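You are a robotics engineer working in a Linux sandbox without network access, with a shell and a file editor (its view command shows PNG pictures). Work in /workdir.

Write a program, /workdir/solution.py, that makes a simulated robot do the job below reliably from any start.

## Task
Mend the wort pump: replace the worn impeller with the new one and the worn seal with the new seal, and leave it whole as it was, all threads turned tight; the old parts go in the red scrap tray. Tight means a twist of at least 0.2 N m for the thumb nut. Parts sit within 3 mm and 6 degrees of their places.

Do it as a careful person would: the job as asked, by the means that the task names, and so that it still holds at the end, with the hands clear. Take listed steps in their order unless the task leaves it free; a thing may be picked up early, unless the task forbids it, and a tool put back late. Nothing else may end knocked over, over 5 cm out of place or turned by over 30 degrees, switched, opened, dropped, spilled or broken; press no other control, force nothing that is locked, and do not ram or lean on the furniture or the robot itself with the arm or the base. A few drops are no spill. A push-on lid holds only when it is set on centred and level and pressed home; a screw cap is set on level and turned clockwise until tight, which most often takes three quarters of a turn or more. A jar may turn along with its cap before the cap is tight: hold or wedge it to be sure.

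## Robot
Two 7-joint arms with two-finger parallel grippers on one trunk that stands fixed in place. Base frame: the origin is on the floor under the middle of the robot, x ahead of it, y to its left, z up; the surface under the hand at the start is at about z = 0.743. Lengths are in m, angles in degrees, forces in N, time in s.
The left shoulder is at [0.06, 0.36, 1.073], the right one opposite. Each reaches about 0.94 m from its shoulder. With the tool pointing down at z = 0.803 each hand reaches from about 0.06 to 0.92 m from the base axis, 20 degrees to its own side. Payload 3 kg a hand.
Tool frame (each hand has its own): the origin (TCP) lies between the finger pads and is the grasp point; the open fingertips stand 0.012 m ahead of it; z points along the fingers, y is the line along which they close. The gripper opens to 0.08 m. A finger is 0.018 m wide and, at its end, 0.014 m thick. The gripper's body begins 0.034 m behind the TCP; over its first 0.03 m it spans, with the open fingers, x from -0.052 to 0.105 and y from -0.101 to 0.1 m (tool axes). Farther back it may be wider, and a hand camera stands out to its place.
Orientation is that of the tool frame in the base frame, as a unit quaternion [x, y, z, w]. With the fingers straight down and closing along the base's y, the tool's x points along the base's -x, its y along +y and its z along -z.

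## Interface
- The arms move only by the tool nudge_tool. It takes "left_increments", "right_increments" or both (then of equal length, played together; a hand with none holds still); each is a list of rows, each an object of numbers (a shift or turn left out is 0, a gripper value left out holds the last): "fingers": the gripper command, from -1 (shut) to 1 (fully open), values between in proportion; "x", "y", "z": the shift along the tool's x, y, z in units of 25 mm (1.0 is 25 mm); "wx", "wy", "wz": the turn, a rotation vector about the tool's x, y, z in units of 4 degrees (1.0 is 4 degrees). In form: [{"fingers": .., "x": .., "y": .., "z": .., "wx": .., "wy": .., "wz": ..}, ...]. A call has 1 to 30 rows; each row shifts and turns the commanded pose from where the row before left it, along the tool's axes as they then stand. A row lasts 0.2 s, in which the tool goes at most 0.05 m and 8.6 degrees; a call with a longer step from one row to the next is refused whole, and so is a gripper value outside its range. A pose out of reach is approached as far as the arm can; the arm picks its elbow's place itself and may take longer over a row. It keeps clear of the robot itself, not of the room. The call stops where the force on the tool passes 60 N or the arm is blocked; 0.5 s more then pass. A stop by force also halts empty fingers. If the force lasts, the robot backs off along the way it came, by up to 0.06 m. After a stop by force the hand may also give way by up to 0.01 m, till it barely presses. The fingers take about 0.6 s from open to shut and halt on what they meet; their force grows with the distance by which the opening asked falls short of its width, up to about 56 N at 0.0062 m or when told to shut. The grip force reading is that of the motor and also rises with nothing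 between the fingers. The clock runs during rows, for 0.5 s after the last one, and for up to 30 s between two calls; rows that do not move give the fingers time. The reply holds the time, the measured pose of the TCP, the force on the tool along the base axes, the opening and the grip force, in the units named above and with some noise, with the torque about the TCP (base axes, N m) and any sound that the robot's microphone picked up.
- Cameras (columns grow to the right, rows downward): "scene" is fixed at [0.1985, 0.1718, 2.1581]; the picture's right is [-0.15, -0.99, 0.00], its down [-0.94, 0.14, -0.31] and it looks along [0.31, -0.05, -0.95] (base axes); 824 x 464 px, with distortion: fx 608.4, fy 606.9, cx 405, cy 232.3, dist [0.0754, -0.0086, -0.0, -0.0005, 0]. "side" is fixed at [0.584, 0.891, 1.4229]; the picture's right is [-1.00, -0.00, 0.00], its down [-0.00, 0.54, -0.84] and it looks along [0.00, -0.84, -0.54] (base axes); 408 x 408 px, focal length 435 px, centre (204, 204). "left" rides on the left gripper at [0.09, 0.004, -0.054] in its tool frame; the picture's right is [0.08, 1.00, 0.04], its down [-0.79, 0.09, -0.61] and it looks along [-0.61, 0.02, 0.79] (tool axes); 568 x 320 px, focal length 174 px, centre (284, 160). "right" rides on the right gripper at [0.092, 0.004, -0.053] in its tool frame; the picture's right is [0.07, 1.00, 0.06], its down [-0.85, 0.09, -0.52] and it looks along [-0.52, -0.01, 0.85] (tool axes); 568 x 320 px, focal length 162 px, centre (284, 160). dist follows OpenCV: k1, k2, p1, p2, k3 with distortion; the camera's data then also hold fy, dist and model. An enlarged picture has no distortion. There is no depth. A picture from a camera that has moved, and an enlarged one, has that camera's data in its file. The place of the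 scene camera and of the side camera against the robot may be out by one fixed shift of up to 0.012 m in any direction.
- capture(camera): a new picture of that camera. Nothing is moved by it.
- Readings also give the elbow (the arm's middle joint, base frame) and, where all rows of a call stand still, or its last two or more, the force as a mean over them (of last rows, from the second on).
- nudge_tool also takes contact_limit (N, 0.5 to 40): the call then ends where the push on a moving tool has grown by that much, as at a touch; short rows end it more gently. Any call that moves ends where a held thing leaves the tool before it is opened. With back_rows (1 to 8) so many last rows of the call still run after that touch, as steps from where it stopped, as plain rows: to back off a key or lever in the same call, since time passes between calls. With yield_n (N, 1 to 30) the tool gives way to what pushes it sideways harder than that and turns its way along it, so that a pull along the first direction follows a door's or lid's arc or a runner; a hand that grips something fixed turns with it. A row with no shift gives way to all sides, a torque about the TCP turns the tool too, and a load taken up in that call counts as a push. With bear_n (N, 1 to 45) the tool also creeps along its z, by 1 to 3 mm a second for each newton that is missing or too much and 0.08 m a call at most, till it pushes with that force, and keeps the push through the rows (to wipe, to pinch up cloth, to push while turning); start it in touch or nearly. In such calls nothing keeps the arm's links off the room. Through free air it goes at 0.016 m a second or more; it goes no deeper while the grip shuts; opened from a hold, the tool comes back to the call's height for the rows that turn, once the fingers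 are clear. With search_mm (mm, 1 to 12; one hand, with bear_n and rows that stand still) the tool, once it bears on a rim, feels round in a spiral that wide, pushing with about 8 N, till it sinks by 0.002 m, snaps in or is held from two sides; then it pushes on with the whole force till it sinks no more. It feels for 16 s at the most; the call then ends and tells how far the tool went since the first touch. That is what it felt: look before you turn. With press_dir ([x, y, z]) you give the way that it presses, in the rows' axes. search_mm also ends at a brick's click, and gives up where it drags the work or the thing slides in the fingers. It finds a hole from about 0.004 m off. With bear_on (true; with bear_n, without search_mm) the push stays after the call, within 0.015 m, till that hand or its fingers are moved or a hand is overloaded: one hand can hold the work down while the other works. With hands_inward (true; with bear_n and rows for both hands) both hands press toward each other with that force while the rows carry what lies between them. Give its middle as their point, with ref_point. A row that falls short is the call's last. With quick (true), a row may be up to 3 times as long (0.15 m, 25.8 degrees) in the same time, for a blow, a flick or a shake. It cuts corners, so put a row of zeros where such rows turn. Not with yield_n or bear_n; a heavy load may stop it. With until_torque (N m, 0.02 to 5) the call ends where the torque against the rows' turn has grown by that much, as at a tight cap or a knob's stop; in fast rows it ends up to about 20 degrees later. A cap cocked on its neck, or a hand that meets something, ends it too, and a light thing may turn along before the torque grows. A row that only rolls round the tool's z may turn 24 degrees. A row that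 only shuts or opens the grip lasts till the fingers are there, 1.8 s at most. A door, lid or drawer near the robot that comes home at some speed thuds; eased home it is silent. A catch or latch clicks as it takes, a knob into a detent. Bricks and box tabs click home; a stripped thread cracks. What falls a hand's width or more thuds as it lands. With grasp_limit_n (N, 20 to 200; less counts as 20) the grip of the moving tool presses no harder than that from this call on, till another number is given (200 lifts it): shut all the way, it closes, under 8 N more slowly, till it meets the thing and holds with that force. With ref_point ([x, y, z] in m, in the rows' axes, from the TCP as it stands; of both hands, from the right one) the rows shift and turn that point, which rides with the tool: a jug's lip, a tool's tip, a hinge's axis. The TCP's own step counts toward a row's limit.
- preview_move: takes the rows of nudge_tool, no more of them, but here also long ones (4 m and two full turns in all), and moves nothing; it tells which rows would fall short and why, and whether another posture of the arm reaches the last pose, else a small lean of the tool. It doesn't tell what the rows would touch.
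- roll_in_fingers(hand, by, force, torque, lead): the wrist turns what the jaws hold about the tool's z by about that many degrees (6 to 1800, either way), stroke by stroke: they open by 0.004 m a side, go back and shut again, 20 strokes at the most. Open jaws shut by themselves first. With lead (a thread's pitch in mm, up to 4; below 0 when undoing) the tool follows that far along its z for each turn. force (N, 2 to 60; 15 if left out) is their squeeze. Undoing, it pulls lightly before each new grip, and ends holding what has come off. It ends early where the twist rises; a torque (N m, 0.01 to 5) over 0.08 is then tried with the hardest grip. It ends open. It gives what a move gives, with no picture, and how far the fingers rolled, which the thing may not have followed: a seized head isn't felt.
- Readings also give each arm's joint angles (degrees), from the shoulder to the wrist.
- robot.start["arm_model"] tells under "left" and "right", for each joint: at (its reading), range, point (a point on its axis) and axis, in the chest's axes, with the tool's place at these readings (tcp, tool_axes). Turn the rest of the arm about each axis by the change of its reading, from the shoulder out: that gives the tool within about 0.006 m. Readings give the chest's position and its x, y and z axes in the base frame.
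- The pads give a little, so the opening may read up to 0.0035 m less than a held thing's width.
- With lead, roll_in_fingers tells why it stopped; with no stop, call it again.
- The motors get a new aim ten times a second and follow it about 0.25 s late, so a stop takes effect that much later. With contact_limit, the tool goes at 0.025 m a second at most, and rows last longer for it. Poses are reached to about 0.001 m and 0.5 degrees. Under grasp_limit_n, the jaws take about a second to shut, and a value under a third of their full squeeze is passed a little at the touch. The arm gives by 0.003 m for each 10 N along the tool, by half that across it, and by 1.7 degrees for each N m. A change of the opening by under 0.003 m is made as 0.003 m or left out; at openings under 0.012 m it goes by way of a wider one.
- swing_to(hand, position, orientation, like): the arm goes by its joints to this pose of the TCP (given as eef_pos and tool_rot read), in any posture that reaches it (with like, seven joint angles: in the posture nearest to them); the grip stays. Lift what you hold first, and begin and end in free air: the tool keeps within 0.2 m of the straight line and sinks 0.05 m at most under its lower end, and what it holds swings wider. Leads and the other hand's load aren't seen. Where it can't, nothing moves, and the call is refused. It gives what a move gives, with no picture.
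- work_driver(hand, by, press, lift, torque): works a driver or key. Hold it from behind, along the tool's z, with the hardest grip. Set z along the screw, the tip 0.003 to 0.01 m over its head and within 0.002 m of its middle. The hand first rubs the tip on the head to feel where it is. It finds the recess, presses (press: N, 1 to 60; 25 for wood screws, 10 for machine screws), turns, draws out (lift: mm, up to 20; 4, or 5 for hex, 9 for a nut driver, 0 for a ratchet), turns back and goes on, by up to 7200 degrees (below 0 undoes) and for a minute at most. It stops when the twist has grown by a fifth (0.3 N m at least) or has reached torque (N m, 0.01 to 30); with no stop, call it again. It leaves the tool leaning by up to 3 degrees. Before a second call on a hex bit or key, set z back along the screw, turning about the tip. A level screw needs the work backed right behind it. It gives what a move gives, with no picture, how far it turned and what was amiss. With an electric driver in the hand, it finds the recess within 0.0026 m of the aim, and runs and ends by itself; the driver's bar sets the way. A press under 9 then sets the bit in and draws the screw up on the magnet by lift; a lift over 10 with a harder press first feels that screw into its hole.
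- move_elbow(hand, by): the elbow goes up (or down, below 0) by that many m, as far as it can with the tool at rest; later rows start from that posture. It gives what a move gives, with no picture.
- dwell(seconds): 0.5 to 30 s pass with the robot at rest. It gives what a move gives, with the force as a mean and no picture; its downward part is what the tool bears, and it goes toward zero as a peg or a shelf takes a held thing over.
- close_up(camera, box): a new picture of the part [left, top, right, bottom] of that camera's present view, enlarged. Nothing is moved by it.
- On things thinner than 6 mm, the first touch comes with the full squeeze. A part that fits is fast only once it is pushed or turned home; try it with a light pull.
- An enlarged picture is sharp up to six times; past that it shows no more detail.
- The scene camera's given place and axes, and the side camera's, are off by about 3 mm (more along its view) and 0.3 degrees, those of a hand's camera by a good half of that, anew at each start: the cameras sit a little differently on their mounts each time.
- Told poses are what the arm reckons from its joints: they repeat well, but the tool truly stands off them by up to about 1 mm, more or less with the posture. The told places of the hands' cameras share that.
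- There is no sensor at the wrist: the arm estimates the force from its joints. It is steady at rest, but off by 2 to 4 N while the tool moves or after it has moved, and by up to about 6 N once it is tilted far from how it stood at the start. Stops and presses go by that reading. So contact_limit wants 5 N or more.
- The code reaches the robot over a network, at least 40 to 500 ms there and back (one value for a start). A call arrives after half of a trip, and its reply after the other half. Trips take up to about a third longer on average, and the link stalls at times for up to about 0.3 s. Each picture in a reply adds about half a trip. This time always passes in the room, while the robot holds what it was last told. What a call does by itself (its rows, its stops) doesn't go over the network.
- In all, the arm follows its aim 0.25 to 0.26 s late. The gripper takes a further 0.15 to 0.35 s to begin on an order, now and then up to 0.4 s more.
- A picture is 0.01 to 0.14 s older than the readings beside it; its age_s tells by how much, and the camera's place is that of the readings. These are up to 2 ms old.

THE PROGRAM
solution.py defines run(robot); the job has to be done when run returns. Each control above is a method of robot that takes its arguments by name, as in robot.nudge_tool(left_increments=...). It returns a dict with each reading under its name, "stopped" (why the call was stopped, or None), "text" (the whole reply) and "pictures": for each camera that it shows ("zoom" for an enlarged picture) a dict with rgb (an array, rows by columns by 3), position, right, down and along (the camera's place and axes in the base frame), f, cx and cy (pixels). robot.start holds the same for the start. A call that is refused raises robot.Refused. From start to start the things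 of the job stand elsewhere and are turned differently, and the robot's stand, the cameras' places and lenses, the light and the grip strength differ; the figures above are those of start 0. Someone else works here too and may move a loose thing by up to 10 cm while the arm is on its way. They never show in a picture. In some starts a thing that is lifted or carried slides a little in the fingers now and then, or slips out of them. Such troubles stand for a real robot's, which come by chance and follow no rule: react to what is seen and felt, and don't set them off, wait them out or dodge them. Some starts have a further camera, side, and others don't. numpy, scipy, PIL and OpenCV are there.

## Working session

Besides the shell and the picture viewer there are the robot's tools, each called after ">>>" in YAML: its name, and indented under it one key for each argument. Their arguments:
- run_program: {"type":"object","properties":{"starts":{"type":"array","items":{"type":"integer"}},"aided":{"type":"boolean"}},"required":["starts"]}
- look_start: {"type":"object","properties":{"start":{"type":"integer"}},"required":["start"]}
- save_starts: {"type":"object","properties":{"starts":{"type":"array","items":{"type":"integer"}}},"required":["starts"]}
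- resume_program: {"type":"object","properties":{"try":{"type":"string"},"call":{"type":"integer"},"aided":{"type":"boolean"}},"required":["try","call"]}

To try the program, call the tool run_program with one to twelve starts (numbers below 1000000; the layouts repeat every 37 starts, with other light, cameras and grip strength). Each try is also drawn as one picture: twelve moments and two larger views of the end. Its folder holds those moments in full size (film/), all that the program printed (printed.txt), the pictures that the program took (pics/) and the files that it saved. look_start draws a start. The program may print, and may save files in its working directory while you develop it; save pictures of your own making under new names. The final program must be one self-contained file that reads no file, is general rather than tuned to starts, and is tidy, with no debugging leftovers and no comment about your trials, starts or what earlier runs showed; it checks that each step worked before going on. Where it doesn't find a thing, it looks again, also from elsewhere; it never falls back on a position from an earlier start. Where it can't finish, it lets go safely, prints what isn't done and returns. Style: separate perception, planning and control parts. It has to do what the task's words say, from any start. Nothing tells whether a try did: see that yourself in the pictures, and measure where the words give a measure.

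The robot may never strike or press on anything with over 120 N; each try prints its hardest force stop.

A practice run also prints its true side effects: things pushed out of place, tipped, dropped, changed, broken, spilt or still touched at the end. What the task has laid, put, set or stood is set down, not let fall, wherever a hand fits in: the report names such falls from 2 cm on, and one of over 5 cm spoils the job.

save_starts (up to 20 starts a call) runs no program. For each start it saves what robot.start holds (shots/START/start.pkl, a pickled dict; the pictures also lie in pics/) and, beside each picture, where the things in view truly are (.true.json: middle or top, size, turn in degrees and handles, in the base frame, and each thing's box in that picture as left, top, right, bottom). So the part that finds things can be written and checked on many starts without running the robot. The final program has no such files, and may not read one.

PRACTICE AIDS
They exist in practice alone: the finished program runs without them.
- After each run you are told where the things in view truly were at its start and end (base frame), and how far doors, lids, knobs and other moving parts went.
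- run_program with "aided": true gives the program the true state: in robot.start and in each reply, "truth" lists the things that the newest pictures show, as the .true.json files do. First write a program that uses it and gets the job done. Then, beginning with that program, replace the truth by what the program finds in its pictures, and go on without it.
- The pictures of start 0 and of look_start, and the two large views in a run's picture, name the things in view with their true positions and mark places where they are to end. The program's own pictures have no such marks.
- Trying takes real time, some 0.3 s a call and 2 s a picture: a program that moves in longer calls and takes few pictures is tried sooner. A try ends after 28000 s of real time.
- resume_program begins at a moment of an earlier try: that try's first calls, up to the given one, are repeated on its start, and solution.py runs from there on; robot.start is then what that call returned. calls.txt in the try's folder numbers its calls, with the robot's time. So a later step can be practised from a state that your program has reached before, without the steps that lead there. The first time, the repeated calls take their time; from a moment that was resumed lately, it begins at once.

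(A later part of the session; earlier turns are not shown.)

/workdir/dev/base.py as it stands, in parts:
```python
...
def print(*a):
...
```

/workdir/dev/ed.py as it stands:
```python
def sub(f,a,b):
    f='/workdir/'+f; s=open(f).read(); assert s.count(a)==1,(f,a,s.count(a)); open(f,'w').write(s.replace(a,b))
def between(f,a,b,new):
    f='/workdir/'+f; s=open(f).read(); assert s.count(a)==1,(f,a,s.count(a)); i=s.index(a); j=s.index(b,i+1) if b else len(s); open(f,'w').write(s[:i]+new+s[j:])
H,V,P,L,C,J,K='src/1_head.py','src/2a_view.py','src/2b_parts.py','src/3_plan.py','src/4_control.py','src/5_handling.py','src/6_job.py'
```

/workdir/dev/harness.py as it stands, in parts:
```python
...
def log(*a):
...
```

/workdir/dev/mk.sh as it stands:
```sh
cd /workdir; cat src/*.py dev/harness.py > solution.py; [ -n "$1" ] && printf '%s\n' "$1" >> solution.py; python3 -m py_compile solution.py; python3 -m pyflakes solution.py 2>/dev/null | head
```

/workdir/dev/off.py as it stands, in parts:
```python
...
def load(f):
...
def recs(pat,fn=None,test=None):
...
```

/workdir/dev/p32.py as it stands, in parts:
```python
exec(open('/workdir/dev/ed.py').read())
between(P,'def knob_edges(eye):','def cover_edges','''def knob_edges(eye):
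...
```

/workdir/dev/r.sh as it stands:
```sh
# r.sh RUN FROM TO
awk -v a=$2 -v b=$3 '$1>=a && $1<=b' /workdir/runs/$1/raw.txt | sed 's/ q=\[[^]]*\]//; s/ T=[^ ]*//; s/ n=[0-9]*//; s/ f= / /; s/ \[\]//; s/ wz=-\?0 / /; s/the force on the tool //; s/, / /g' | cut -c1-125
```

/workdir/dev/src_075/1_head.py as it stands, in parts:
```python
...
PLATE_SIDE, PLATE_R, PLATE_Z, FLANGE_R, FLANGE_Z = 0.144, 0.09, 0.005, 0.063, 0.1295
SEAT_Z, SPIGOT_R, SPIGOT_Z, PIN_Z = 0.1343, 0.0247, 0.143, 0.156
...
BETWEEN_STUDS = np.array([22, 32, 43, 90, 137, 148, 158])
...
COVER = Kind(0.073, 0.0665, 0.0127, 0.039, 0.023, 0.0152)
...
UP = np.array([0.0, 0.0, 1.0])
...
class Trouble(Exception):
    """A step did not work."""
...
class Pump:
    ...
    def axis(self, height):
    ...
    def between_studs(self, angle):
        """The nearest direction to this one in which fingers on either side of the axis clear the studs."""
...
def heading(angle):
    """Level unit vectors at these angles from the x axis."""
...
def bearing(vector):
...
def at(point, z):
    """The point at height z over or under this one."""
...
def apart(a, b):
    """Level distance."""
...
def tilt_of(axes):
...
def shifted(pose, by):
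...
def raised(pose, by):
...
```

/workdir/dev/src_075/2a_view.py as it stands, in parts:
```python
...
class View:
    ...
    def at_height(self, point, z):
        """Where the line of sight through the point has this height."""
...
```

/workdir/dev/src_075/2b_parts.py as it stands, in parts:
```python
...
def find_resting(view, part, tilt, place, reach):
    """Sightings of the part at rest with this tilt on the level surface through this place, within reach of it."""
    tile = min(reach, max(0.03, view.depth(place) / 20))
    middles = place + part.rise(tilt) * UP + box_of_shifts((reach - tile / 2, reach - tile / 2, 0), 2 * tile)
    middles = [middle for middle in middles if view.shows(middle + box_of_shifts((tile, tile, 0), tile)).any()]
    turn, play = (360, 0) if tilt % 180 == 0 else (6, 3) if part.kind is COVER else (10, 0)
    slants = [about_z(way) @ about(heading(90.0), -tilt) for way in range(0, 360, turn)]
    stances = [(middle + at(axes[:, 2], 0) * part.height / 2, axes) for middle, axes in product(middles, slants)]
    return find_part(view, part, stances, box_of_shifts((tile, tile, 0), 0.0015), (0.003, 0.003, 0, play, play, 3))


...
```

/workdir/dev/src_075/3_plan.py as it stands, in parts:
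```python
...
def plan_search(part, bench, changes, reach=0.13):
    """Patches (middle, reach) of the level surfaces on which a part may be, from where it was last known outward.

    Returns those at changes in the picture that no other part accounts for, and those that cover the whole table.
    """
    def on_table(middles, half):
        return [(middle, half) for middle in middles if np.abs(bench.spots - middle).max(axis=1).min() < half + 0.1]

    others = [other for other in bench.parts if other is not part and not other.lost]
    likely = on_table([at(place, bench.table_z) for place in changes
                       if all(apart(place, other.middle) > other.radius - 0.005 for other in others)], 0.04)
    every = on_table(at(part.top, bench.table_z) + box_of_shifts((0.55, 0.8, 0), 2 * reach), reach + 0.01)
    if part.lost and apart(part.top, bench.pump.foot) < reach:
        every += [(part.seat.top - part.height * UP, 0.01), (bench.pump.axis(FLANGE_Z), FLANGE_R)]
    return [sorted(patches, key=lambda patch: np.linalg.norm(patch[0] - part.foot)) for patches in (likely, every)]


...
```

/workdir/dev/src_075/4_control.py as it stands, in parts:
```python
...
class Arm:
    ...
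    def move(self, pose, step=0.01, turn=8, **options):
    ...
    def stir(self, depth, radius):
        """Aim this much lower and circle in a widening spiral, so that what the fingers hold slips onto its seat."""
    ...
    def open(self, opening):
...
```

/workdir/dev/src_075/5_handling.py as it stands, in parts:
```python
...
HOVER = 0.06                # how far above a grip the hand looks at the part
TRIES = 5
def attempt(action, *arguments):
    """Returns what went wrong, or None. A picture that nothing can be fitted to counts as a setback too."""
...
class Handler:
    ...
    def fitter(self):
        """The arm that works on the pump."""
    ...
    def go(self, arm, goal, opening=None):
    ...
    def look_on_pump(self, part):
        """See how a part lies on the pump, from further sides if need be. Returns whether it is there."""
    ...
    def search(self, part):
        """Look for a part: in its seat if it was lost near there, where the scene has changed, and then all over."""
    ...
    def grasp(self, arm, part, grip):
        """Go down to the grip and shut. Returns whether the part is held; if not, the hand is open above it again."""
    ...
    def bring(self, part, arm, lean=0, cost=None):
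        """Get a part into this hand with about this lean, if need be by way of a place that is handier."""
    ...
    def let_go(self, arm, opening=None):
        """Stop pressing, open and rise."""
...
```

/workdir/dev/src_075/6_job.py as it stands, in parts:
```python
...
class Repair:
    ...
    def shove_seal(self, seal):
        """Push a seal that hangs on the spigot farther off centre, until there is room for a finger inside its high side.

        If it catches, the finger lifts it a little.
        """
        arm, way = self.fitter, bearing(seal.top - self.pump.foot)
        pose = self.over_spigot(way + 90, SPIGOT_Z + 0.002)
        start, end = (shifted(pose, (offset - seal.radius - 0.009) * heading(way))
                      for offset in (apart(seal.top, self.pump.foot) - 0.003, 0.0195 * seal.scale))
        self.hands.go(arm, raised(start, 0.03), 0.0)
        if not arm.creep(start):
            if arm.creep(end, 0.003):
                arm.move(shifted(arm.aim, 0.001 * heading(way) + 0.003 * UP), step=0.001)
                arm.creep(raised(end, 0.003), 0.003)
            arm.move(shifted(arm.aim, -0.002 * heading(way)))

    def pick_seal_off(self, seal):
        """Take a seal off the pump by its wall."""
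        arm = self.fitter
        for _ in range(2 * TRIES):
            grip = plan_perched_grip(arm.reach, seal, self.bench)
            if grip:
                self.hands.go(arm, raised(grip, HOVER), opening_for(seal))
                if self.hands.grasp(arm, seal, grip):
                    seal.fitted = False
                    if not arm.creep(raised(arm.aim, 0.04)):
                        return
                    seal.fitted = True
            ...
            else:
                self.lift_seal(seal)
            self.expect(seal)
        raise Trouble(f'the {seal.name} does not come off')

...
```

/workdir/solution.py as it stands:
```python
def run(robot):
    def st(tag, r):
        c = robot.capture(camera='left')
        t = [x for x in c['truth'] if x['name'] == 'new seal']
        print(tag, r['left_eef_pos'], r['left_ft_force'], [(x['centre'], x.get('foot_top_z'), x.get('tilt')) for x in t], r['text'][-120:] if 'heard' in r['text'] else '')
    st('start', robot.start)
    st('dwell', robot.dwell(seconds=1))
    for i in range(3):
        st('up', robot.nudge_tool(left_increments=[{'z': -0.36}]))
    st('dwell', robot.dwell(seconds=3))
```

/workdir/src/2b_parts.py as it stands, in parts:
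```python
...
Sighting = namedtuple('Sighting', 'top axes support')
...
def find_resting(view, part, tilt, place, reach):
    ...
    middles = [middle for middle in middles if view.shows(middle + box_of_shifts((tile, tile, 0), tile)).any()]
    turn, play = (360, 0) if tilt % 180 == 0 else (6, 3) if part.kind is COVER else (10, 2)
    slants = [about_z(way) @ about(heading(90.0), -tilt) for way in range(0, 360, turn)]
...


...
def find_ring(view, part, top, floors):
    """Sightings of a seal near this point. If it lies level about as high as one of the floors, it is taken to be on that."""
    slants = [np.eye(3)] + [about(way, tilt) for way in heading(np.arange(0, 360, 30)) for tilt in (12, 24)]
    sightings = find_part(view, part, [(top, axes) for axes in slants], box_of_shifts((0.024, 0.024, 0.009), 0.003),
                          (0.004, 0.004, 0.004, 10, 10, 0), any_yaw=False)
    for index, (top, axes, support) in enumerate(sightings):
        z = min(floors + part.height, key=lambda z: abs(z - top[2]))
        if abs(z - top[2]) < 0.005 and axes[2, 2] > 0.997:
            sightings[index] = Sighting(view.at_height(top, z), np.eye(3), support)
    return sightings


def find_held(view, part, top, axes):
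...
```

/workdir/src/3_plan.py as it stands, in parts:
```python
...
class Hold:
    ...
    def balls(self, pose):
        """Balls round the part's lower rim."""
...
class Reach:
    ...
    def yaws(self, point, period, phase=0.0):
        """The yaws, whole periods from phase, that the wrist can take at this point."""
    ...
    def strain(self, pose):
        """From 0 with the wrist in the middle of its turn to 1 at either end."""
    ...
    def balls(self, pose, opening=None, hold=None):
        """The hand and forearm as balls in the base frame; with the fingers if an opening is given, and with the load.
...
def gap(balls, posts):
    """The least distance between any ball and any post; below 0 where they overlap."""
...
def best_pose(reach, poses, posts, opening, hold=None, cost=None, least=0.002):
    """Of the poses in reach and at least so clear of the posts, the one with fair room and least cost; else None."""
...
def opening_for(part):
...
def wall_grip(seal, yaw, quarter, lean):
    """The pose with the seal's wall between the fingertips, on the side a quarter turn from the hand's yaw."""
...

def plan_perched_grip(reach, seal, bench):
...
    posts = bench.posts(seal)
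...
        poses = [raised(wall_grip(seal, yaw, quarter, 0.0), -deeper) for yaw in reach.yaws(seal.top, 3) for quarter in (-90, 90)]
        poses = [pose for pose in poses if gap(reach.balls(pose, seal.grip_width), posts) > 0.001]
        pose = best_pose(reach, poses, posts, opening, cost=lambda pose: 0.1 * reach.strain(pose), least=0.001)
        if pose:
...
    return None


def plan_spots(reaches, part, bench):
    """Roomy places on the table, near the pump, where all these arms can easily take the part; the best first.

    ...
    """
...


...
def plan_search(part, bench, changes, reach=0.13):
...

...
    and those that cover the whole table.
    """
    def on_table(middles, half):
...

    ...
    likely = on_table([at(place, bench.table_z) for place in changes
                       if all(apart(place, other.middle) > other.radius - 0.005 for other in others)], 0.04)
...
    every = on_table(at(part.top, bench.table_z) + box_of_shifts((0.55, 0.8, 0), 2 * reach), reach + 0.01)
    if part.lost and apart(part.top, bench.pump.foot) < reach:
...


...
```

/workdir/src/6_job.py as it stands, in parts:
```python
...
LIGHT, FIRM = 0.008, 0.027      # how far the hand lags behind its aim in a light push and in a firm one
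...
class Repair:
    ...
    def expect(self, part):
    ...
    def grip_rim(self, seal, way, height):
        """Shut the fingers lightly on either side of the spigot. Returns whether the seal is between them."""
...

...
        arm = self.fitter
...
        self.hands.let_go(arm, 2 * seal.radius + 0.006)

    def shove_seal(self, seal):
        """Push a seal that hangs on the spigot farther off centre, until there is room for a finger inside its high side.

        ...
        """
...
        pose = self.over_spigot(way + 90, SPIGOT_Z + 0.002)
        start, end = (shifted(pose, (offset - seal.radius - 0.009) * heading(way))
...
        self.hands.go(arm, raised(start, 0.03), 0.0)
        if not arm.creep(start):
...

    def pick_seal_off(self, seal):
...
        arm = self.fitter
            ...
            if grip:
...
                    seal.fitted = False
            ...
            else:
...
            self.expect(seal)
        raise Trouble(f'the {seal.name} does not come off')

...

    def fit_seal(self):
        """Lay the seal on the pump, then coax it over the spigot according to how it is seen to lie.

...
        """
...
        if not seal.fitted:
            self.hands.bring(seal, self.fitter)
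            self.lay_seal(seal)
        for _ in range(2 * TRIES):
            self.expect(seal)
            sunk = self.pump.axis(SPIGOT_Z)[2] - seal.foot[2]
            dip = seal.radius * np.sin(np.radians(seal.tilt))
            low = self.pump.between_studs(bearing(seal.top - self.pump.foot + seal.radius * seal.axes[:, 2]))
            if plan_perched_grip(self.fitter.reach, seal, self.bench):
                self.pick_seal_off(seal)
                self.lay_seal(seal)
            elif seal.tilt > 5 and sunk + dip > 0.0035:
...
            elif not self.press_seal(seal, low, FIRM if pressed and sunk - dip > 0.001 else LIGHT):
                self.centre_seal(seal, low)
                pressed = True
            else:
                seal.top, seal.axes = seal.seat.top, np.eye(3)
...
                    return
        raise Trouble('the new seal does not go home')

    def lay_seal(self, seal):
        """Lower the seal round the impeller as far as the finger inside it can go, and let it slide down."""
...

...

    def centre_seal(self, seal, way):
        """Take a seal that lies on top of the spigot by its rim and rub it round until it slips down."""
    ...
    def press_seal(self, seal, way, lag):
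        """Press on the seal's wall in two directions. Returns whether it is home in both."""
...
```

```bash
cd /workdir && cat > dev/p33.py <<'E'
exec(open('/workdir/dev/ed.py').read())
sub(P,"(6, 3) if part.kind is COVER else (10, 0)","(6, 3) if part.kind is COVER else (10, 2)")
between(L,'def plan_perched_grip(','def plan_spots','''def plan_perched_grip(reach, seal, bench):
    """The pose and opening for taking a seal that lies askew on the pump, with only its wall between the fingers; else None."""
    posts = bench.posts(seal)
    for opening, deeper in product((opening_for(seal), 0.013), (0.0025, 0.001, -0.0005)):
        poses = [raised(wall_grip(seal, yaw, quarter, 0.0), -deeper) for yaw in reach.yaws(seal.top, 3) for quarter in (-90, 90)]
        poses = [pose for pose in poses if gap(reach.balls(pose, seal.grip_width), posts) > 0.001]
        pose = best_pose(reach, poses, posts, opening, cost=lambda pose: 0.1 * reach.strain(pose), least=0.001)
        if pose:
            return pose, opening
    return None


''')
sub(L,'''    Returns those at changes in the picture that no other part accounts for, and those that cover the whole table.
''','''    Returns the likely ones, which are there and at changes in the picture that no other part accounts for,
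    and those that cover the whole table.
''')
sub(L,'''other.radius - 0.005 for other in others)], 0.04)
''','''other.radius - 0.005 for other in others)], 0.04)
    likely += on_table([at(part.middle, bench.table_z)] if part.lost else [], 0.08)
''')
between(K,'    def lift_seal(','    def shove_seal','''    def lift_seal(self, seal, way, height, rise, shift):
        """Take a seal by its rim at this height of the pump, lift it, shift it this way and let go."""
        arm = self.fitter
        if self.grip_rim(seal, way, height + 0.001):
            arm.move(raised(arm.aim, rise), step=0.005)
            arm.move(shifted(arm.aim, shift * heading(way)), step=0.005)
        self.hands.let_go(arm, 2 * seal.radius + 0.006)

''')
sub(K,'''        start, end = (shifted(pose, (offset - seal.radius - 0.009) * heading(way))
                      for offset in (apart(seal.top, self.pump.foot) - 0.003, 0.0195 * seal.scale))
''','''        start, end = (shifted(pose, (offset - seal.radius - 0.009) * heading(way))
                      for offset in (off_centre - 0.003, max(0.0195 * seal.scale, off_centre + 0.003)))
''')
sub(K,"arm, way = self.fitter, bearing(seal.top - self.pump.foot)","arm, way, off_centre = self.fitter, bearing(seal.top - self.pump.foot), apart(seal.top, self.pump.foot)")
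sub(K,'''        """Take a seal off the pump by its wall."""''','''        """Take a seal off the pump by its wall. One that is round the spigot is first lifted on top of it, off centre."""''')
sub(K,'''                self.hands.go(arm, raised(grip, HOVER), opening_for(seal))
                if self.hands.grasp(arm, seal, grip):''','''                pose, opening = grip
                self.hands.go(arm, raised(pose, HOVER), opening)
                if self.hands.grasp(arm, seal, pose):''')
sub(K,"                self.lift_seal(seal)\n","                self.lift_seal(seal, self.pump.outlet + BETWEEN_STUDS[0], SEAT_Z, 0.0105 * seal.scale, 0.008)\n")
between(K,'    def fit_seal(','    def lay_seal','''    def fit_seal(self):
        """Lay the seal on the pump, then coax it over the spigot according to how it is seen to lie.

        One that has gone out of sight when pressed may have slipped past its seat, and is lifted and pressed again.
        """
        seal, pressed, lifted = self.parts['new seal'], False, False
        if not seal.fitted:
            self.hands.bring(seal, self.fitter)
            self.lay_seal(seal)
        for _ in range(2 * TRIES):
            self.expect(seal)
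            sunk = self.pump.axis(SPIGOT_Z)[2] - seal.foot[2]
            dip = seal.radius * np.sin(np.radians(seal.tilt))
            low = self.pump.between_studs(bearing(seal.top - self.pump.foot + seal.radius * seal.axes[:, 2]))
            if plan_perched_grip(self.fitter.reach, seal, self.bench):
                self.pick_seal_off(seal)
                self.lay_seal(seal)
            elif seal.tilt > 5 and sunk + dip > 0.0035:
                self.lift_seal(seal, low, SEAT_Z, sunk + dip + 0.0005, -0.0005)
            elif not self.press_seal(seal, low, FIRM if pressed and sunk - dip > 0.001 else LIGHT):
                self.centre_seal(seal, low)
                pressed = True
            else:
                seal.top, seal.axes = seal.seat.top, np.eye(3)
                if not (self.hands.look_on_pump(seal) or lifted):
                    self.lift_seal(seal, low, FLANGE_Z, 0.008, 0.0)
                    lifted = True
                elif seal.tilt < 4:
                    return
        raise Trouble('the new seal does not go home')

''')
E
python3 dev/p33.py; sed -n 120,200p dev/harness.py
```

```text
        try: action(*a)
        except Trouble as t: log('TROUBLE', t); raise
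        except Exception: log('CRASH', traceback.format_exc()); raise
    return _attempt(g, *a)
_steps = Repair.steps; RESUME = None; UNTIL = None; HOOK = {}
_init = Repair.__init__
def init(self, robot):
    if not RESUME: return _init(self, robot)
    self.__dict__.update(load_state('/workdir/runs/%s/state_%d.pkl' % RESUME[:2], Link(robot))); CALLS[0] = RESUME[1]
    import glob
    for p in self.parts.values(): p.__dict__.update(zip(Kind._fields, p.scale * np.array(p.kind)))
    ov = getattr(self.hands, 'overview', None); run = '/workdir/runs/' + RESUME[0]
    if ov is None:
        with open(run + '/rec.pkl', 'rb') as h:
            rs = [pickle.load(h) for _ in range(6)]
        ov = View.__new__(View); ov.__dict__.update([r for r in rs if r['fn'] == 'map_table'][-1]['args'][0][0][1])
    if not hasattr(ov, 'file'):
        cs = [int(l.split()[0]) for l in open(run + '/calls.txt') if 'capture' in l or 'close_up' in l]
        fs = sorted([f for f in glob.glob(run + '/pics/*.png') if '/000_' not in f.split('pics')[1]], key=lambda f: int(os.path.basename(f).split('_')[0]))
        ov.file = dict(zip(cs[::-1], fs[::-1]))[ov.call]
    ov.rgb = cv2.imread(ov.file)[:, :, ::-1].astype(np.float32); self.hands.overview = ov
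Repair.__init__ = init
def steps(self):
    REP[0] = self; link = self.hands.scene.link; note(link.robot.start)
    def wrap_step(title, f):
        def g(*a):
            DEPTH[0] = 0; log('=====', title); save_state(self)
            if title in HOOK: HOOK[title](self)
            f(*a)
            if title.startswith('survey') and TRUTH:
                log('pump', self.pump.foot, round(self.pump.scale, 4), round(self.pump.outlet, 1), 'table err', mm(self.pump.foot[2] - TRUTH['new impeller'][0]['foot_top_z'][0]), 'fitter', self.fitter.side, 'clutter', len(self.bench.clutter))
                for p in self.bench.parts: log('  ', vs(p))
        return g
    out = [(t, wrap_step(t, f), *a) for t, f, *a in _steps(self)]; titles = [s[0] for s in out]
    return out[titles.index(RESUME[2]) if RESUME else 0:titles.index(UNTIL) + 1 if UNTIL else None]
Repair.steps = steps
```

```bash
cd /workdir && cat > dev/x20.py <<'E'
CAP[:]=[1600,45]; UNTIL='put the cover on'
def again(self):
    del HOOK['put the cover on']
    seal=self.parts['new seal']
    for i,(a,rise,sh) in enumerate(((22,0.014,0.0025),(90,0.02,0.003),(137,0.022,-0.003),(43,0.018,-0.004),(158,0.02,0.004))):
        log('-- again',i)
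        self.lift_seal(seal,self.pump.outlet+a,SEAT_Z,rise,sh); seal.top=self.pump.axis(SPIGOT_Z)
        attempt(self.fit_seal)
    log('-- from flange')
    self.lift_seal(seal,self.pump.outlet+22,FLANGE_Z,0.008,0.0)
    attempt(self.fit_seal)
HOOK['put the cover on']=again
E
sh dev/mk.sh "$(cat dev/x20.py)"
```

```text
(no output)
```

>>> run_program:
  starts: [62,58,55,51]
  aided: true

```text
start 62: the program ran to its end; ended at 2380 s after 1289 calls; force stops 0; side effects: none; picture: runs/077_start62/film.png
truly, at the start (base frame, m): new impeller middle [0.87, 0.382, 0.773], turned 23.0 degrees; new seal middle [0.806, 0.486, 0.769], turned -13.0 degrees; pump cover middle [0.714, 0.26, 0.933], turned -82.0 degrees; thumb nut middle [0.766, 0.251, 0.931], turned -98.0 degrees; thumb nut middle [0.706, 0.321, 0.931], turned -145.0 degrees; thumb nut middle [0.667, 0.237, 0.929], turned -140.0 degrees; scrap tray top [0.703, -0.149, 0.754], turned -68.0 degrees
truly, at the end (base frame, m): new impeller middle [0.713, 0.266, 0.901], turned 27.0 degrees; new seal middle [0.714, 0.266, 0.895], turned -23.0 degrees; pump cover middle [0.715, 0.261, 0.933], turned -82.0 degrees; thumb nut middle [0.622, 0.082, 0.772], turned 143.0 degrees; thumb nut middle [0.53, 0.365, 0.772], turned 126.0 degrees; thumb nut middle [0.516, 0.201, 0.772], turned -34.0 degrees; worn impeller middle [0.659, -0.159, 0.777], turned -67.0 degrees; worn seal middle [0.748, -0.142, 0.756], turned -112.0 degrees; scrap tray top [0.703, -0.149, 0.754], turned -68.0 degrees; seal rest middle [0.808, 0.486, 0.758], turned -102.0 degrees; leaflet middle [1.058, 0.102, 0.885], turned -66.0 degrees
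Setback: the new seal does not go home.
Setback: the new seal does not go home.
Setback: the new seal does not go home.
Setback: the new seal does not go home.
The pump is mended.

start 58: the program ran to its end; ended at 2043 s after 1015 calls; force stops 1, the hardest at 60 N; side effects: none; picture: runs/077_start58/film.png
truly, at the start (base frame, m): new impeller middle [0.903, 0.298, 0.755], turned 14.0 degrees; new seal middle [0.651, 0.441, 0.753], turned 41.0 degrees; pump cover middle [0.676, 0.183, 0.896], turned -87.0 degrees; thumb nut middle [0.72, 0.17, 0.893], turned -136.0 degrees; thumb nut middle [0.673, 0.236, 0.893], turned 98.0 degrees; thumb nut middle [0.633, 0.166, 0.892], turned 133.0 degrees; scrap tray top [0.659, -0.255, 0.739], turned -63.0 degrees; seal rest middle [0.651, 0.441, 0.743], turned -47.0 degrees
truly, at the end (base frame, m): new impeller middle [0.676, 0.189, 0.862], turned 96.0 degrees; new seal middle [0.676, 0.189, 0.862], turned 85.0 degrees; pump cover middle [0.677, 0.183, 0.896], turned -87.0 degrees; thumb nut middle [0.576, 0.023, 0.754], turned 119.0 degrees; thumb nut middle [0.545, 0.335, 0.754], turned -67.0 degrees; thumb nut middle [0.485, 0.14, 0.754], turned -122.0 degrees; worn impeller middle [0.62, -0.269, 0.759], turned -117.0 degrees; worn seal middle [0.69, -0.233, 0.741], turned -127.0 degrees; scrap tray top [0.658, -0.255, 0.739], turned -63.0 degrees; seal rest middle [0.651, 0.441, 0.743], turned -47.0 degrees; leaflet middle [1.005, -0.024, 0.873], turned -101.0 degrees
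Setback: the new impeller slipped out of the fingers.
Setback: the new seal does not go home.
Setback: the new seal does not go home.
Setback: the new seal does not go home.
The pump is mended.

start 55: the program ran to its end; ended at 1285 s after 681 calls; force stops 0; side effects: none; picture: runs/077_start55/film.png
truly, at the start (base frame, m): new impeller middle [0.473, 0.46, 0.761], turned 36.0 degrees; new seal middle [0.675, 0.437, 0.76], turned 55.0 degrees; pump cover middle [0.638, 0.206, 0.9], turned -84.0 degrees; thumb nut middle [0.682, 0.196, 0.897], turned 8.0 degrees; thumb nut middle [0.632, 0.259, 0.896], turned 90.0 degrees; thumb nut middle [0.596, 0.187, 0.896], turned 54.0 degrees; scrap tray top [0.609, -0.077, 0.746], turned -82.0 degrees; red scrap tray middle [0.609, -0.077, 0.757], turned -82.0 degrees
truly, at the end (base frame, m): new impeller middle [0.637, 0.212, 0.866], turned 31.0 degrees; new seal middle [0.637, 0.212, 0.867], turned -34.0 degrees; pump cover middle [0.638, 0.206, 0.9], turned -84.0 degrees; thumb nut middle [0.47, 0.11, 0.76], turned 167.0 degrees; thumb nut middle [0.5, 0.35, 0.76], turned -151.0 degrees; thumb nut middle [0.446, 0.214, 0.76], turned 168.0 degrees; worn impeller middle [0.653, -0.071, 0.766], turned -68.0 degrees; worn seal middle [0.568, -0.083, 0.748], turned 140.0 degrees; scrap tray top [0.609, -0.077, 0.746], turned -82.0 degrees; seal rest middle [0.677, 0.438, 0.749], turned -33.0 degrees; leaflet middle [0.965, 0.233, 0.873], turned -81.0 degrees; red scrap tray middle [0.609, -0.077, 0.757], turned -82.0 degrees
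Setback: the nut 3 slipped out of the fingers.
Setback: the worn seal was not seen on the pump.
Setback: the new seal was not seen on the pump.
The pump is mended.

start 51: the program ran to its end; ended at 1407 s after 760 calls; force stops 0; side effects: none; picture: runs/077_start51/film.png
truly, at the start (base frame, m): new impeller middle [0.707, 0.132, 0.764], turned 2.0 degrees; new seal middle [0.818, 0.147, 0.76], turned 149.0 degrees; pump cover middle [0.697, -0.056, 0.916], turned -102.0 degrees; thumb nut middle [0.74, -0.081, 0.911], turned -102.0 degrees; thumb nut middle [0.709, 0.001, 0.911], turned -102.0 degrees; thumb nut middle [0.648, -0.062, 0.911], turned -102.0 degrees; worn impeller middle [0.698, -0.05, 0.879], turned -102.0 degrees; worn seal middle [0.698, -0.05, 0.88], turned -102.0 degrees; scrap tray top [0.568, -0.418, 0.746], turned -67.0 degrees; seal rest middle [0.818, 0.148, 0.75], turned -119.0 degrees
truly, at the end (base frame, m): new impeller middle [0.698, -0.05, 0.879], turned -42.0 degrees; new seal middle [0.698, -0.05, 0.88], turned -180.0 degrees; pump cover middle [0.697, -0.055, 0.916], turned -102.0 degrees; thumb nut middle [0.5, -0.1, 0.763], turned 17.0 degrees; thumb nut middle [0.53, 0.066, 0.763], turned 18.0 degrees; thumb nut middle [0.559, -0.205, 0.763], turned 4.0 degrees; worn impeller middle [0.606, -0.402, 0.768], turned -131.0 degrees; worn seal middle [0.527, -0.436, 0.749], turned -114.0 degrees; scrap tray top [0.566, -0.42, 0.746], turned -66.0 degrees; seal rest middle [0.818, 0.148, 0.75], turned -119.0 degrees; leaflet middle [0.945, -0.343, 0.881], turned -94.0 degrees
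The pump is mended.
```

```bash
cd /workdir && cat > dev/seal.py <<'E'
import sys,re
for run in sys.argv[1:]:
    on=False; out=[]
    for l in open(f'/workdir/runs/{run}/log.txt'):
        w=l.split()
        if '=====' in l: on='seal' in l or 'cover on' in l
        if not on or len(w)<3: continue
        if '=====' in l or '--' == w[2]: out.append(f'\n{w[0]} '+' '.join(w[3:])+':')
        elif w[2]=='accept' and 'seal' in l:
            m=re.search(r'\[([^]]*)\] tilt (\S+) ERR \[([^]]*)\]',l); z=float(m[1].split()[2])*1000-float(m[3].split()[2])
            out.append(f"({'' if w[3]=='True' else '?'}{m[2]} z{z%100:.0f})")
        elif w[2] in('lift_seal','centre_seal','right_seal','shove_seal','level_seal'): out.append(w[2][:2].upper())
        elif w[2]=='press_home': out.append('P'+w[3][0]+w[5])
        elif w[2]=='grasp' and 'seal' in l: out.append('G'+w[3][0])
        elif w[2] in('TROUBLE','TEXT'): out.append(f'<{w[0]} {" ".join(w[3:11])}>')
    print('##',run,' '.join(out))
E
python3 dev/seal.py 077_start62 077_start58 077_start55 077_start51
```

```text
## 077_start62 
262 scrap the worn seal: LI (21/21 z1) GT (0/0 z52) (0/0 z52) GT (0/0 z56) 
377 fit the new seal: (0/0 z68) GT (5/3 z4) PF7.5 CE (1/0 z3) PT-0.1 PT-0.2 (1/0 z96) 
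435 put the cover on: 
435 again 0: LI (13/12 z2) LI (11/10 z2) LI (11/11 z3) LI (12/12 z4) LI (4/5 z3) PF4.0 CE (2/2 z100) PT1.3 PT1.6 (1/1 z97) 
536 again 1: LI (13/12 z2) LI (10/11 z2) LI (9/9 z2) LI (10/9 z2) LI (9/9 z2) LI (9/9 z2) LI (10/10 z2) LI (8/9 z2) LI (7/7 z2) LI (8/7 z2) LI <663 the new seal does not go home> 
663 again 2: LI (11/12 z3) LI (10/12 z3) LI (11/12 z7) LI (11/12 z2) LI (13/12 z2) LI (10/11 z2) LI (8/10 z2) LI (7/8 z2) LI (7/8 z2) LI (7/8 z2) LI <804 the new seal does not go home> 
804 again 3: LI (9/9 z2) LI (13/13 z2) LI (14/14 z3) LI (17/17 z7) LI (16/18 z7) LI (16/18 z8) LI (10/11 z2) LI (2/1 z4) PF9.2 CE (2/0 z4) PF8.7 CE (2/0 z4) PF8.7 CE <966 the new seal does not go home> 
966 again 4: LI (8/7 z4) LI (13/12 z2) LI (12/13 z2) LI (12/13 z2) LI (13/13 z2) LI (13/14 z3) LI (14/15 z4) LI (14/15 z4) LI (14/15 z4) LI (15/16 z4) LI <1128 the new seal does not go home> 
1128 from flange: LI (16/17 z5) LI (16/17 z5) LI (16/16 z5) LI (16/17 z5) LI (3/2 z4) PF8.4 CE (3/1 z3) PF4.6 CE (1/0 z0) PT-0.5 PT-0.2 (2/0 z95)
## 077_start58 
288 scrap the worn seal: LI (21/21 z67) SH (19/20 z67) GT (0/0 z37) (0/0 z37) GT (0/0 z41) 
410 fit the new seal: (0/0 z53) GT (7/7 z70) LI (8/8 z70) LI (3/2 z70) PF7.7 CE (2/2 z70) PF7.6 CE (2/2 z70) PF7.9 CE (3/3 z70) PT-0.4 PF6.9 CE (9/10 z67) LI (9/9 z73) PF7.7 CE (1/2 z70) <550 stopped in row 2 (left hand): the force> PT-0.3 PT-0.5 (1/0 z62) 
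566 put the cover on: 
566 again 0: LI (1/0 z71) PT0.1 PF6.9 CE (13/13 z68) LI (17/17 z75) LI (17/17 z75) LI (17/17 z75) LI (17/17 z75) LI (17/17 z75) LI (17/17 z75) LI (17/17 z74) LI (17/17 z76) LI <676 the new seal does not go home> 
676 again 1: LI (17/17 z71) LI (19/20 z74) LI (19/19 z74) LI (19/19 z74) LI (19/20 z74) LI (19/19 z74) LI (19/19 z74) LI (19/19 z74) LI (19/19 z74) LI (18/19 z74) LI <774 the new seal does not go home> 
774 again 2: LI (18/19 z74) LI (19/19 z74) LI (18/19 z75) LI (18/18 z74) LI (18/18 z74) LI (18/18 z74) LI (19/19 z75) LI (19/19 z75) LI (18/19 z75) LI (19/19 z75) LI <870 the new seal does not go home> 
870 again 3: LI (30/31 z76) GT (11/11 z68) LI (12/12 z74) PT-0.3 PT-0.4 (2/0 z62) 
926 again 4: LI (6/5 z69) LI (3/3 z68) PT-0.3 PT-0.3 (1/0 z62) 
966 from flange: LI (2/2 z70) PT-0.4 PT-0.3 (1/0 z62)
## 077_start55 
284 scrap the worn seal: <294 heard: thud> LI (?0/180 z44) <300 the worn seal was not seen on the> (?0/180 z44) (0/180 z44) 
318 scrap the worn seal: (0/180 z44) GT (0/180 z48) 
361 fit the new seal: (0/0 z60) GT (4/5 z73) PT-0.3 PT-0.1 (2/0 z67) 
399 put the cover on: 
399 again 0: LI (1/1 z76) PT-0.6 PF7.3 CE (2/3 z71) PT-0.2 PT0.2 (1/0 z67) 
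449 again 1: LI (15/15 z74) LI (15/15 z84) PT-0.1 PT-0.2 (2/0 z67) 
489 again 2: LI (12/13 z86) GT (14/12 z72) LI (13/13 z83) PF7.4 CE (?13/0 z67) <545 the new seal was not seen on the> 
545 again 3: LI (12/13 z75) LI (14/14 z84) PT-0.1 PT-0.0 (1/0 z67) 
583 again 4: LI (5/4 z75) PF7.8 CE (1/1 z73) PT-0.2 PT-0.2 (2/0 z67) 
627 from flange: LI (1/0 z75) PT-0.2 PT-0.4 (2/0 z67)
## 077_start51 
294 scrap the worn seal: LI (21/21 z85) SH (23/20 z86) GT (0/0 z49) 
378 fit the new seal: (0/0 z60) GT (0/0 z45) (0/0 z45) GT (6/6 z86) LI (6/6 z84) LI (4/3 z87) PT-0.1 PT-0.1 (1/0 z80) 
466 put the cover on: 
466 again 0: LI (13/12 z85) LI (4/5 z86) PT0.0 PT-0.1 (1/0 z80) 
510 again 1: LI (4/4 z87) PT-0.2 PT0.1 (1/0 z80) 
542 again 2: LI (1/1 z87) PT-0.3 PT0.0 (2/0 z80) 
573 again 3: LI (11/11 z85) LI (11/11 z86) LI (12/11 z85) LI (14/13 z86) LI (12/12 z86) LI (14/13 z86) LI (3/3 z86) PT-0.1 PT-0.3 (1/0 z80) 
682 again 4: LI (3/2 z86) PT-0.2 PT-0.1 (1/0 z80) 
711 from flange: LI (1/0 z88) PT-0.1 PT-0.1 (1/0 z80)
```

```bash
cd /workdir && cat > dev/t_b.py <<'E'
exec(open('/workdir/dev/off.py').read())
for run in sys.argv[1:]:
    last=None
    with open(f'/workdir/runs/{run}/rec.pkl','rb') as h:
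        while True:
            try: r=pickle.load(h)
            except EOFError: break
            t=r['truth'].get('new impeller')
            if t and t[0]['centre'][2]!=last: last=t[0]['centre'][2]; print(r['call'],last,end=' | ')
    print()
E
python3 dev/t_b.py 077_start62 077_start58 077_start55 077_start51; sh dev/r.sh 077_start62 550 562;  sh dev/r.sh 077_start58 547 553
cat > dev/t_c.py <<'E'
exec(open('/workdir/dev/off.py').read())
for r in recs('075_start58',('find_ring',),lambda r:r['call'] in (426,428,430)):
    v,p,top,fl=r['args']; print([(round(s.support,2),((s.top-p.seat.top)*1000).round(1),round(tilt_of(s.axes))) for s in find_ring(v,p,p.seat.top,fl)[:2]])
E
python3 dev/t_c.py
```

```text
6 0.773 | 346 0.832 | 353 0.773 | 363 0.965 | 381 0.894 | 699 0.897 | 814 0.899 | 857 0.901 | 
6 0.755 | 379 0.816 | 386 0.755 | 396 0.931 | 414 0.861 | 448 0.862 | 768 0.861 | 880 0.862 | 
6 0.761 | 347 0.937 | 365 0.866 | 
6 0.764 | 345 0.823 | 352 0.764 | 365 0.947 | 384 0.879 | 
550 l dz=39.9 [7] p=[0.7132 0.2661 0.9056] F=[-0.3 -0.8 1.1] w=0.0741 
551 l dz=0.0 f=-1.0 [25] p=[0.7136 0.2664 0.9058] F=[2.6 0.1 0.4] w=0.0621 
552 l dz=-10.4 p=[0.7135 0.2662 0.9063] F=[12.0 -1.5 -17.0] w=0.0621 
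553 l dz=0.0 p=[0.7135 0.2662 0.9063] F=[12.0 -1.9 -16.9] w=0.0621 
554 l dz=10.2 p=[0.7134 0.2662 0.9062] F=[3.0 0.1 0.3] w=0.0621 
555 l dz=0.0 f=0.749 [200] p=[0.7127 0.2655 0.9063] F=[0.3 -0.3 -0.1] w=0.0702 
556 l dz=-60.0 p=[0.7125 0.2663 0.9664] F=[-0.1 0.5 -1.2] w=0.0702 
557 l dz=-4.1 p=[0.7125 0.266 0.9703] F=[-0.9 0.7 -2.1] w=0.0702 
558 l dz=-0.0 f=1.0 p=[0.7124 0.266 0.9704] F=[-1.3 0.6 -2.2] w=0.0801 
560 l dz=24.3 f=0.849 p=[0.7134 0.2658 0.9464] F=[-0.4 -0.9 0.6] w=0.0741 
561 l dz=40.0 [7] p=[0.7131 0.266 0.9058] F=[-0.6 -0.7 1.3] w=0.0741 
562 l dz=0.0 f=-1.0 [25] p=[0.7132 0.2658 0.9068] F=[-0.7 -0.5 0.6] w=0.0621 
547 l dz=30.0 wz=159 f=0.281 p=[0.6757 0.189 0.9083] F=[-0.5 0.1 0.9] w=0.051 
548 l dz=30.2 [7] p=[0.6759 0.1891 0.8845] F=[-1.5 -0.4 -0.3] w=0.051 : changed by as much as was asked; the 
549 l dz=7.3 p=[0.6759 0.1891 0.8841] F=[-6.2 1.4 12.7] w=0.051 
550 l dz=3.0 p=[0.6755 0.189 0.8771] F=[0.8 0.0 0.4] w=0.0508  passed its limit at 60 N (the readings
551 l dz=3.0 p=[0.6754 0.1887 0.877] F=[-1.2 -0.3 5.6] w=0.0507 
552 l dz=3.0 p=[0.6754 0.1887 0.8769] F=[-3.8 0.5 11.9] w=0.0507 
553 l dz=-36.1 p=[0.6759 0.1892 0.9071] F=[-1.2 -0.7 -0.5] w=0.051 
[(np.float64(0.41), array([-4.1, -2.1, -8.7]), 64), (np.float64(0.35), array([-5.7, -2.8,  1.3]), 53)]
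[(np.float64(0.33), array([-2.5,  4.9,  0.9]), 51), (np.float64(0.33), array([-3.3,  7.3,  3.2]), 52)]
[(np.float64(0.32), array([1.9, 1. , 1.1]), 11), (np.float64(0.32), array([-0. ,  0. , -6.4]), 11)]
```

```bash
cd /workdir && cat > dev/p34.py <<'E'
exec(open('/workdir/dev/ed.py').read())
sub(P,'''If it lies level about as high as one of the floors, it is taken to be on that."""
''','''If it lies level about as high as one of the floors, it is taken to be on that.

    On the pump, the new seal is partly hidden by the impeller, so what does show counts for more.
    """
''')
sub(P,'''        if abs(z - top[2]) < 0.005 and axes[2, 2] > 0.997:
            sightings[index] = Sighting(view.at_height(top, z), np.eye(3), support)
''','''        if abs(z - top[2]) < 0.005 and axes[2, 2] > 0.997:
            sightings[index] = Sighting(view.at_height(top, z), np.eye(3), support)
        elif not part.worn and np.linalg.norm(top - part.seat.top) < 0.004:
            sightings[index] = Sighting(top, axes, 1.25 * support)
''')
sub(P,"On the pump, the new seal is partly hidden","In its seat, the new seal is partly hidden")
sub(K,"                self.lift_seal(seal, low, SEAT_Z, sunk + dip + 0.0005, -0.0005)\n","                self.level_seal(seal, low, sunk, dip)\n")
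sub(K,'''    def centre_seal(''','''    def level_seal(self, seal, way, sunk, dip):
        """Take a cocked seal by its rim, across its slope, and set its low side on the spigot, so that it swings level."""
        arm = self.fitter
        if self.grip_rim(seal, self.pump.between_studs(way + 90), SPIGOT_Z - 0.004):
            start, aside = arm.aim, -0.0045 * heading(way)
            for share, rise in ((0, dip + 0.001), (1, dip + 0.001), (0.8, -0.002), (0.4, 0.0)):
                arm.move(shifted(start, share * aside + (sunk + rise) * UP), step=0.002)
            arm.stir(0.003, 0.0025)
        self.hands.let_go(arm, 2 * seal.radius + 0.008)

    def centre_seal(''')
sub(K,'''            low = self.pump.between_studs(bearing(seal.top - self.pump.foot + seal.radius * seal.axes[:, 2]))
''','''            slope = bearing(seal.top - self.pump.foot + seal.radius * seal.axes[:, 2])
            low = self.pump.between_studs(slope)
''')
sub(K,"self.level_seal(seal, low, sunk, dip)","self.level_seal(seal, slope, sunk, dip)")
E
python3 dev/p34.py; cat > dev/x20.py <<'E'
CAP[:]=[1600,45]; UNTIL='put the cover on'
def again(self):
    del HOOK['put the cover on']
    seal=self.parts['new seal']
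    for i,(a,rise,sh) in enumerate(((22,0.012,0.0025),(90,0.018,0.0025),(137,0.016,-0.0025),(43,0.012,-0.003),(158,0.018,0.003),(90,0.012,-0.003))):
        log('-- again',i)
        self.lift_seal(seal,self.pump.outlet+a,SEAT_Z,rise,sh); seal.top=self.pump.axis(SPIGOT_Z)
        if attempt(self.fit_seal) and attempt(self.fit_seal): break
HOOK['put the cover on']=again
E
sh dev/mk.sh "$(cat dev/x20.py)"
```

```text
(no output)
```

>>> run_program:
  starts: [62,58,63,65]
  aided: true

```text
start 62: the program ran to its end; ended at 1668 s after 896 calls; force stops 0; side effects: none; picture: runs/078_start62/film.png
truly, at the start (base frame, m): new impeller middle [0.87, 0.382, 0.773], turned 23.0 degrees; new seal middle [0.806, 0.486, 0.769], turned -13.0 degrees; pump cover middle [0.714, 0.26, 0.933], turned -82.0 degrees; thumb nut middle [0.766, 0.251, 0.931], turned -98.0 degrees; thumb nut middle [0.706, 0.321, 0.931], turned -145.0 degrees; thumb nut middle [0.667, 0.237, 0.929], turned -140.0 degrees; scrap tray top [0.703, -0.149, 0.754], turned -68.0 degrees
truly, at the end (base frame, m): new impeller middle [0.713, 0.267, 0.894], turned 27.0 degrees; new seal middle [0.714, 0.267, 0.895], turned -30.0 degrees; pump cover middle [0.714, 0.26, 0.933], turned -82.0 degrees; thumb nut middle [0.619, 0.08, 0.772], turned 143.0 degrees; thumb nut middle [0.53, 0.365, 0.772], turned 124.0 degrees; thumb nut middle [0.515, 0.2, 0.772], turned -34.0 degrees; worn impeller middle [0.66, -0.159, 0.777], turned -157.0 degrees; worn seal middle [0.74, -0.127, 0.756], turned -140.0 degrees; scrap tray top [0.703, -0.149, 0.754], turned -68.0 degrees; seal rest middle [0.808, 0.486, 0.758], turned -102.0 degrees; leaflet middle [1.058, 0.102,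 0.885], turned -66.0 degrees
Setback: the worn seal slipped out of the fingers.
The pump is mended.

start 58: the program ran to its end; ended at 1597 s after 809 calls; force stops 0; side effects: none; picture: runs/078_start58/film.png
truly, at the start (base frame, m): new impeller middle [0.903, 0.298, 0.755], turned 14.0 degrees; new seal middle [0.651, 0.441, 0.753], turned 41.0 degrees; pump cover middle [0.676, 0.183, 0.896], turned -87.0 degrees; thumb nut middle [0.72, 0.17, 0.893], turned -136.0 degrees; thumb nut middle [0.673, 0.236, 0.893], turned 98.0 degrees; thumb nut middle [0.633, 0.166, 0.892], turned 133.0 degrees; scrap tray top [0.659, -0.255, 0.739], turned -63.0 degrees; seal rest middle [0.651, 0.441, 0.743], turned -47.0 degrees
truly, at the end (base frame, m): new impeller middle [0.676, 0.189, 0.862], turned -34.0 degrees; new seal middle [0.676, 0.188, 0.862], turned 11.0 degrees; pump cover middle [0.676, 0.184, 0.896], turned -88.0 degrees; thumb nut middle [0.577, 0.022, 0.754], turned 121.0 degrees; thumb nut middle [0.499, 0.274, 0.754], turned -65.0 degrees; thumb nut middle [0.485, 0.14, 0.754], turned -121.0 degrees; worn impeller middle [0.692, -0.231, 0.759], turned -117.0 degrees; worn seal middle [0.622, -0.277, 0.741], turned -158.0 degrees; scrap tray top [0.659, -0.255, 0.739], turned -63.0 degrees; seal rest middle [0.651, 0.441, 0.743], turned -47.0 degrees; leaflet middle [1.005, -0.024, 0.873], turned -101.0 degrees
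Setback: the new impeller slipped out of the fingers.
The pump is mended.

start 63: the program ran to its end; ended at 1537 s after 748 calls; force stops 0; side effects: none; picture: runs/078_start63/film.png
truly, at the start (base frame, m): new impeller middle [0.509, 0.178, 0.755], turned -89.0 degrees; new seal middle [0.75, 0.316, 0.751], turned 2.0 degrees; pump cover middle [0.633, 0.108, 0.905], turned -89.0 degrees; thumb nut middle [0.679, 0.093, 0.901], turned 72.0 degrees; thumb nut middle [0.632, 0.165, 0.901], turned -89.0 degrees; thumb nut middle [0.586, 0.092, 0.902], turned -129.0 degrees; worn impeller middle [0.633, 0.114, 0.868], turned -89.0 degrees; scrap tray top [0.661, -0.274, 0.737], turned -68.0 degrees; seal rest middle [0.748, 0.315, 0.741], turned -82.0 degrees; red scrap tray middle [0.661, -0.274, 0.748], turned -68.0 degrees; leaflet middle [0.927, -0.014, 0.874], turned -83.0 degrees
truly, at the end (base frame, m): new impeller middle [0.632, 0.114, 0.874], turned -92.0 degrees; new seal middle [0.633, 0.114, 0.869], turned -13.0 degrees; pump cover middle [0.633, 0.108, 0.905], turned -90.0 degrees; thumb nut middle [0.545, -0.07, 0.754], turned 162.0 degrees; thumb nut middle [0.455, 0.02, 0.754], turned 1.0 degrees; thumb nut middle [0.529, 0.29, 0.754], turned 142.0 degrees; worn impeller middle [0.619, -0.292, 0.759], turned -104.0 degrees; worn seal middle [0.706, -0.258, 0.74], turned -115.0 degrees; scrap tray top [0.661, -0.274, 0.737], turned -68.0 degrees; seal rest middle [0.748, 0.315, 0.741], turned -82.0 degrees; leaflet middle [0.927, -0.014, 0.874], turned -83.0 degrees
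The pump is mended.

start 65: the program ran to its end; ended at 1152 s after 639 calls; force stops 0; side effects: none; picture: runs/078_start65/film.png
truly, at the start (base frame, m): new impeller middle [0.717, 0.428, 0.767], turned 172.0 degrees; new seal middle [0.678, 0.294, 0.765], turned -23.0 degrees; pump cover middle [0.699, 0.112, 0.915], turned -100.0 degrees; thumb nut middle [0.741, 0.089, 0.91], turned -100.0 degrees; thumb nut middle [0.709, 0.168, 0.911], turned -131.0 degrees; thumb nut middle [0.651, 0.105, 0.911], turned 36.0 degrees; scrap tray top [0.603, -0.133, 0.75], turned -148.0 degrees
truly, at the end (base frame, m): new impeller middle [0.7, 0.118, 0.879], turned 132.0 degrees; new seal middle [0.7, 0.118, 0.879], turned -45.0 degrees; pump cover middle [0.699, 0.112, 0.915], turned -101.0 degrees; thumb nut middle [0.545, 0.245, 0.766], turned 92.0 degrees; thumb nut middle [0.5, 0.124, 0.766], turned 124.0 degrees; thumb nut middle [0.5, 0.019, 0.766], turned 7.0 degrees; worn impeller middle [0.581, -0.098, 0.771], turned -130.0 degrees; worn seal middle [0.624, -0.168, 0.752], turned -12.0 degrees; scrap tray top [0.602, -0.132, 0.75], turned -148.0 degrees; seal rest middle [0.679, 0.295, 0.754], turned -115.0 degrees; leaflet middle [0.973, 0.077, 0.882], turned -87.0 degrees; red scrap tray middle [0.602, -0.132, 0.761], turned -148.0 degrees
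The pump is mended.
```

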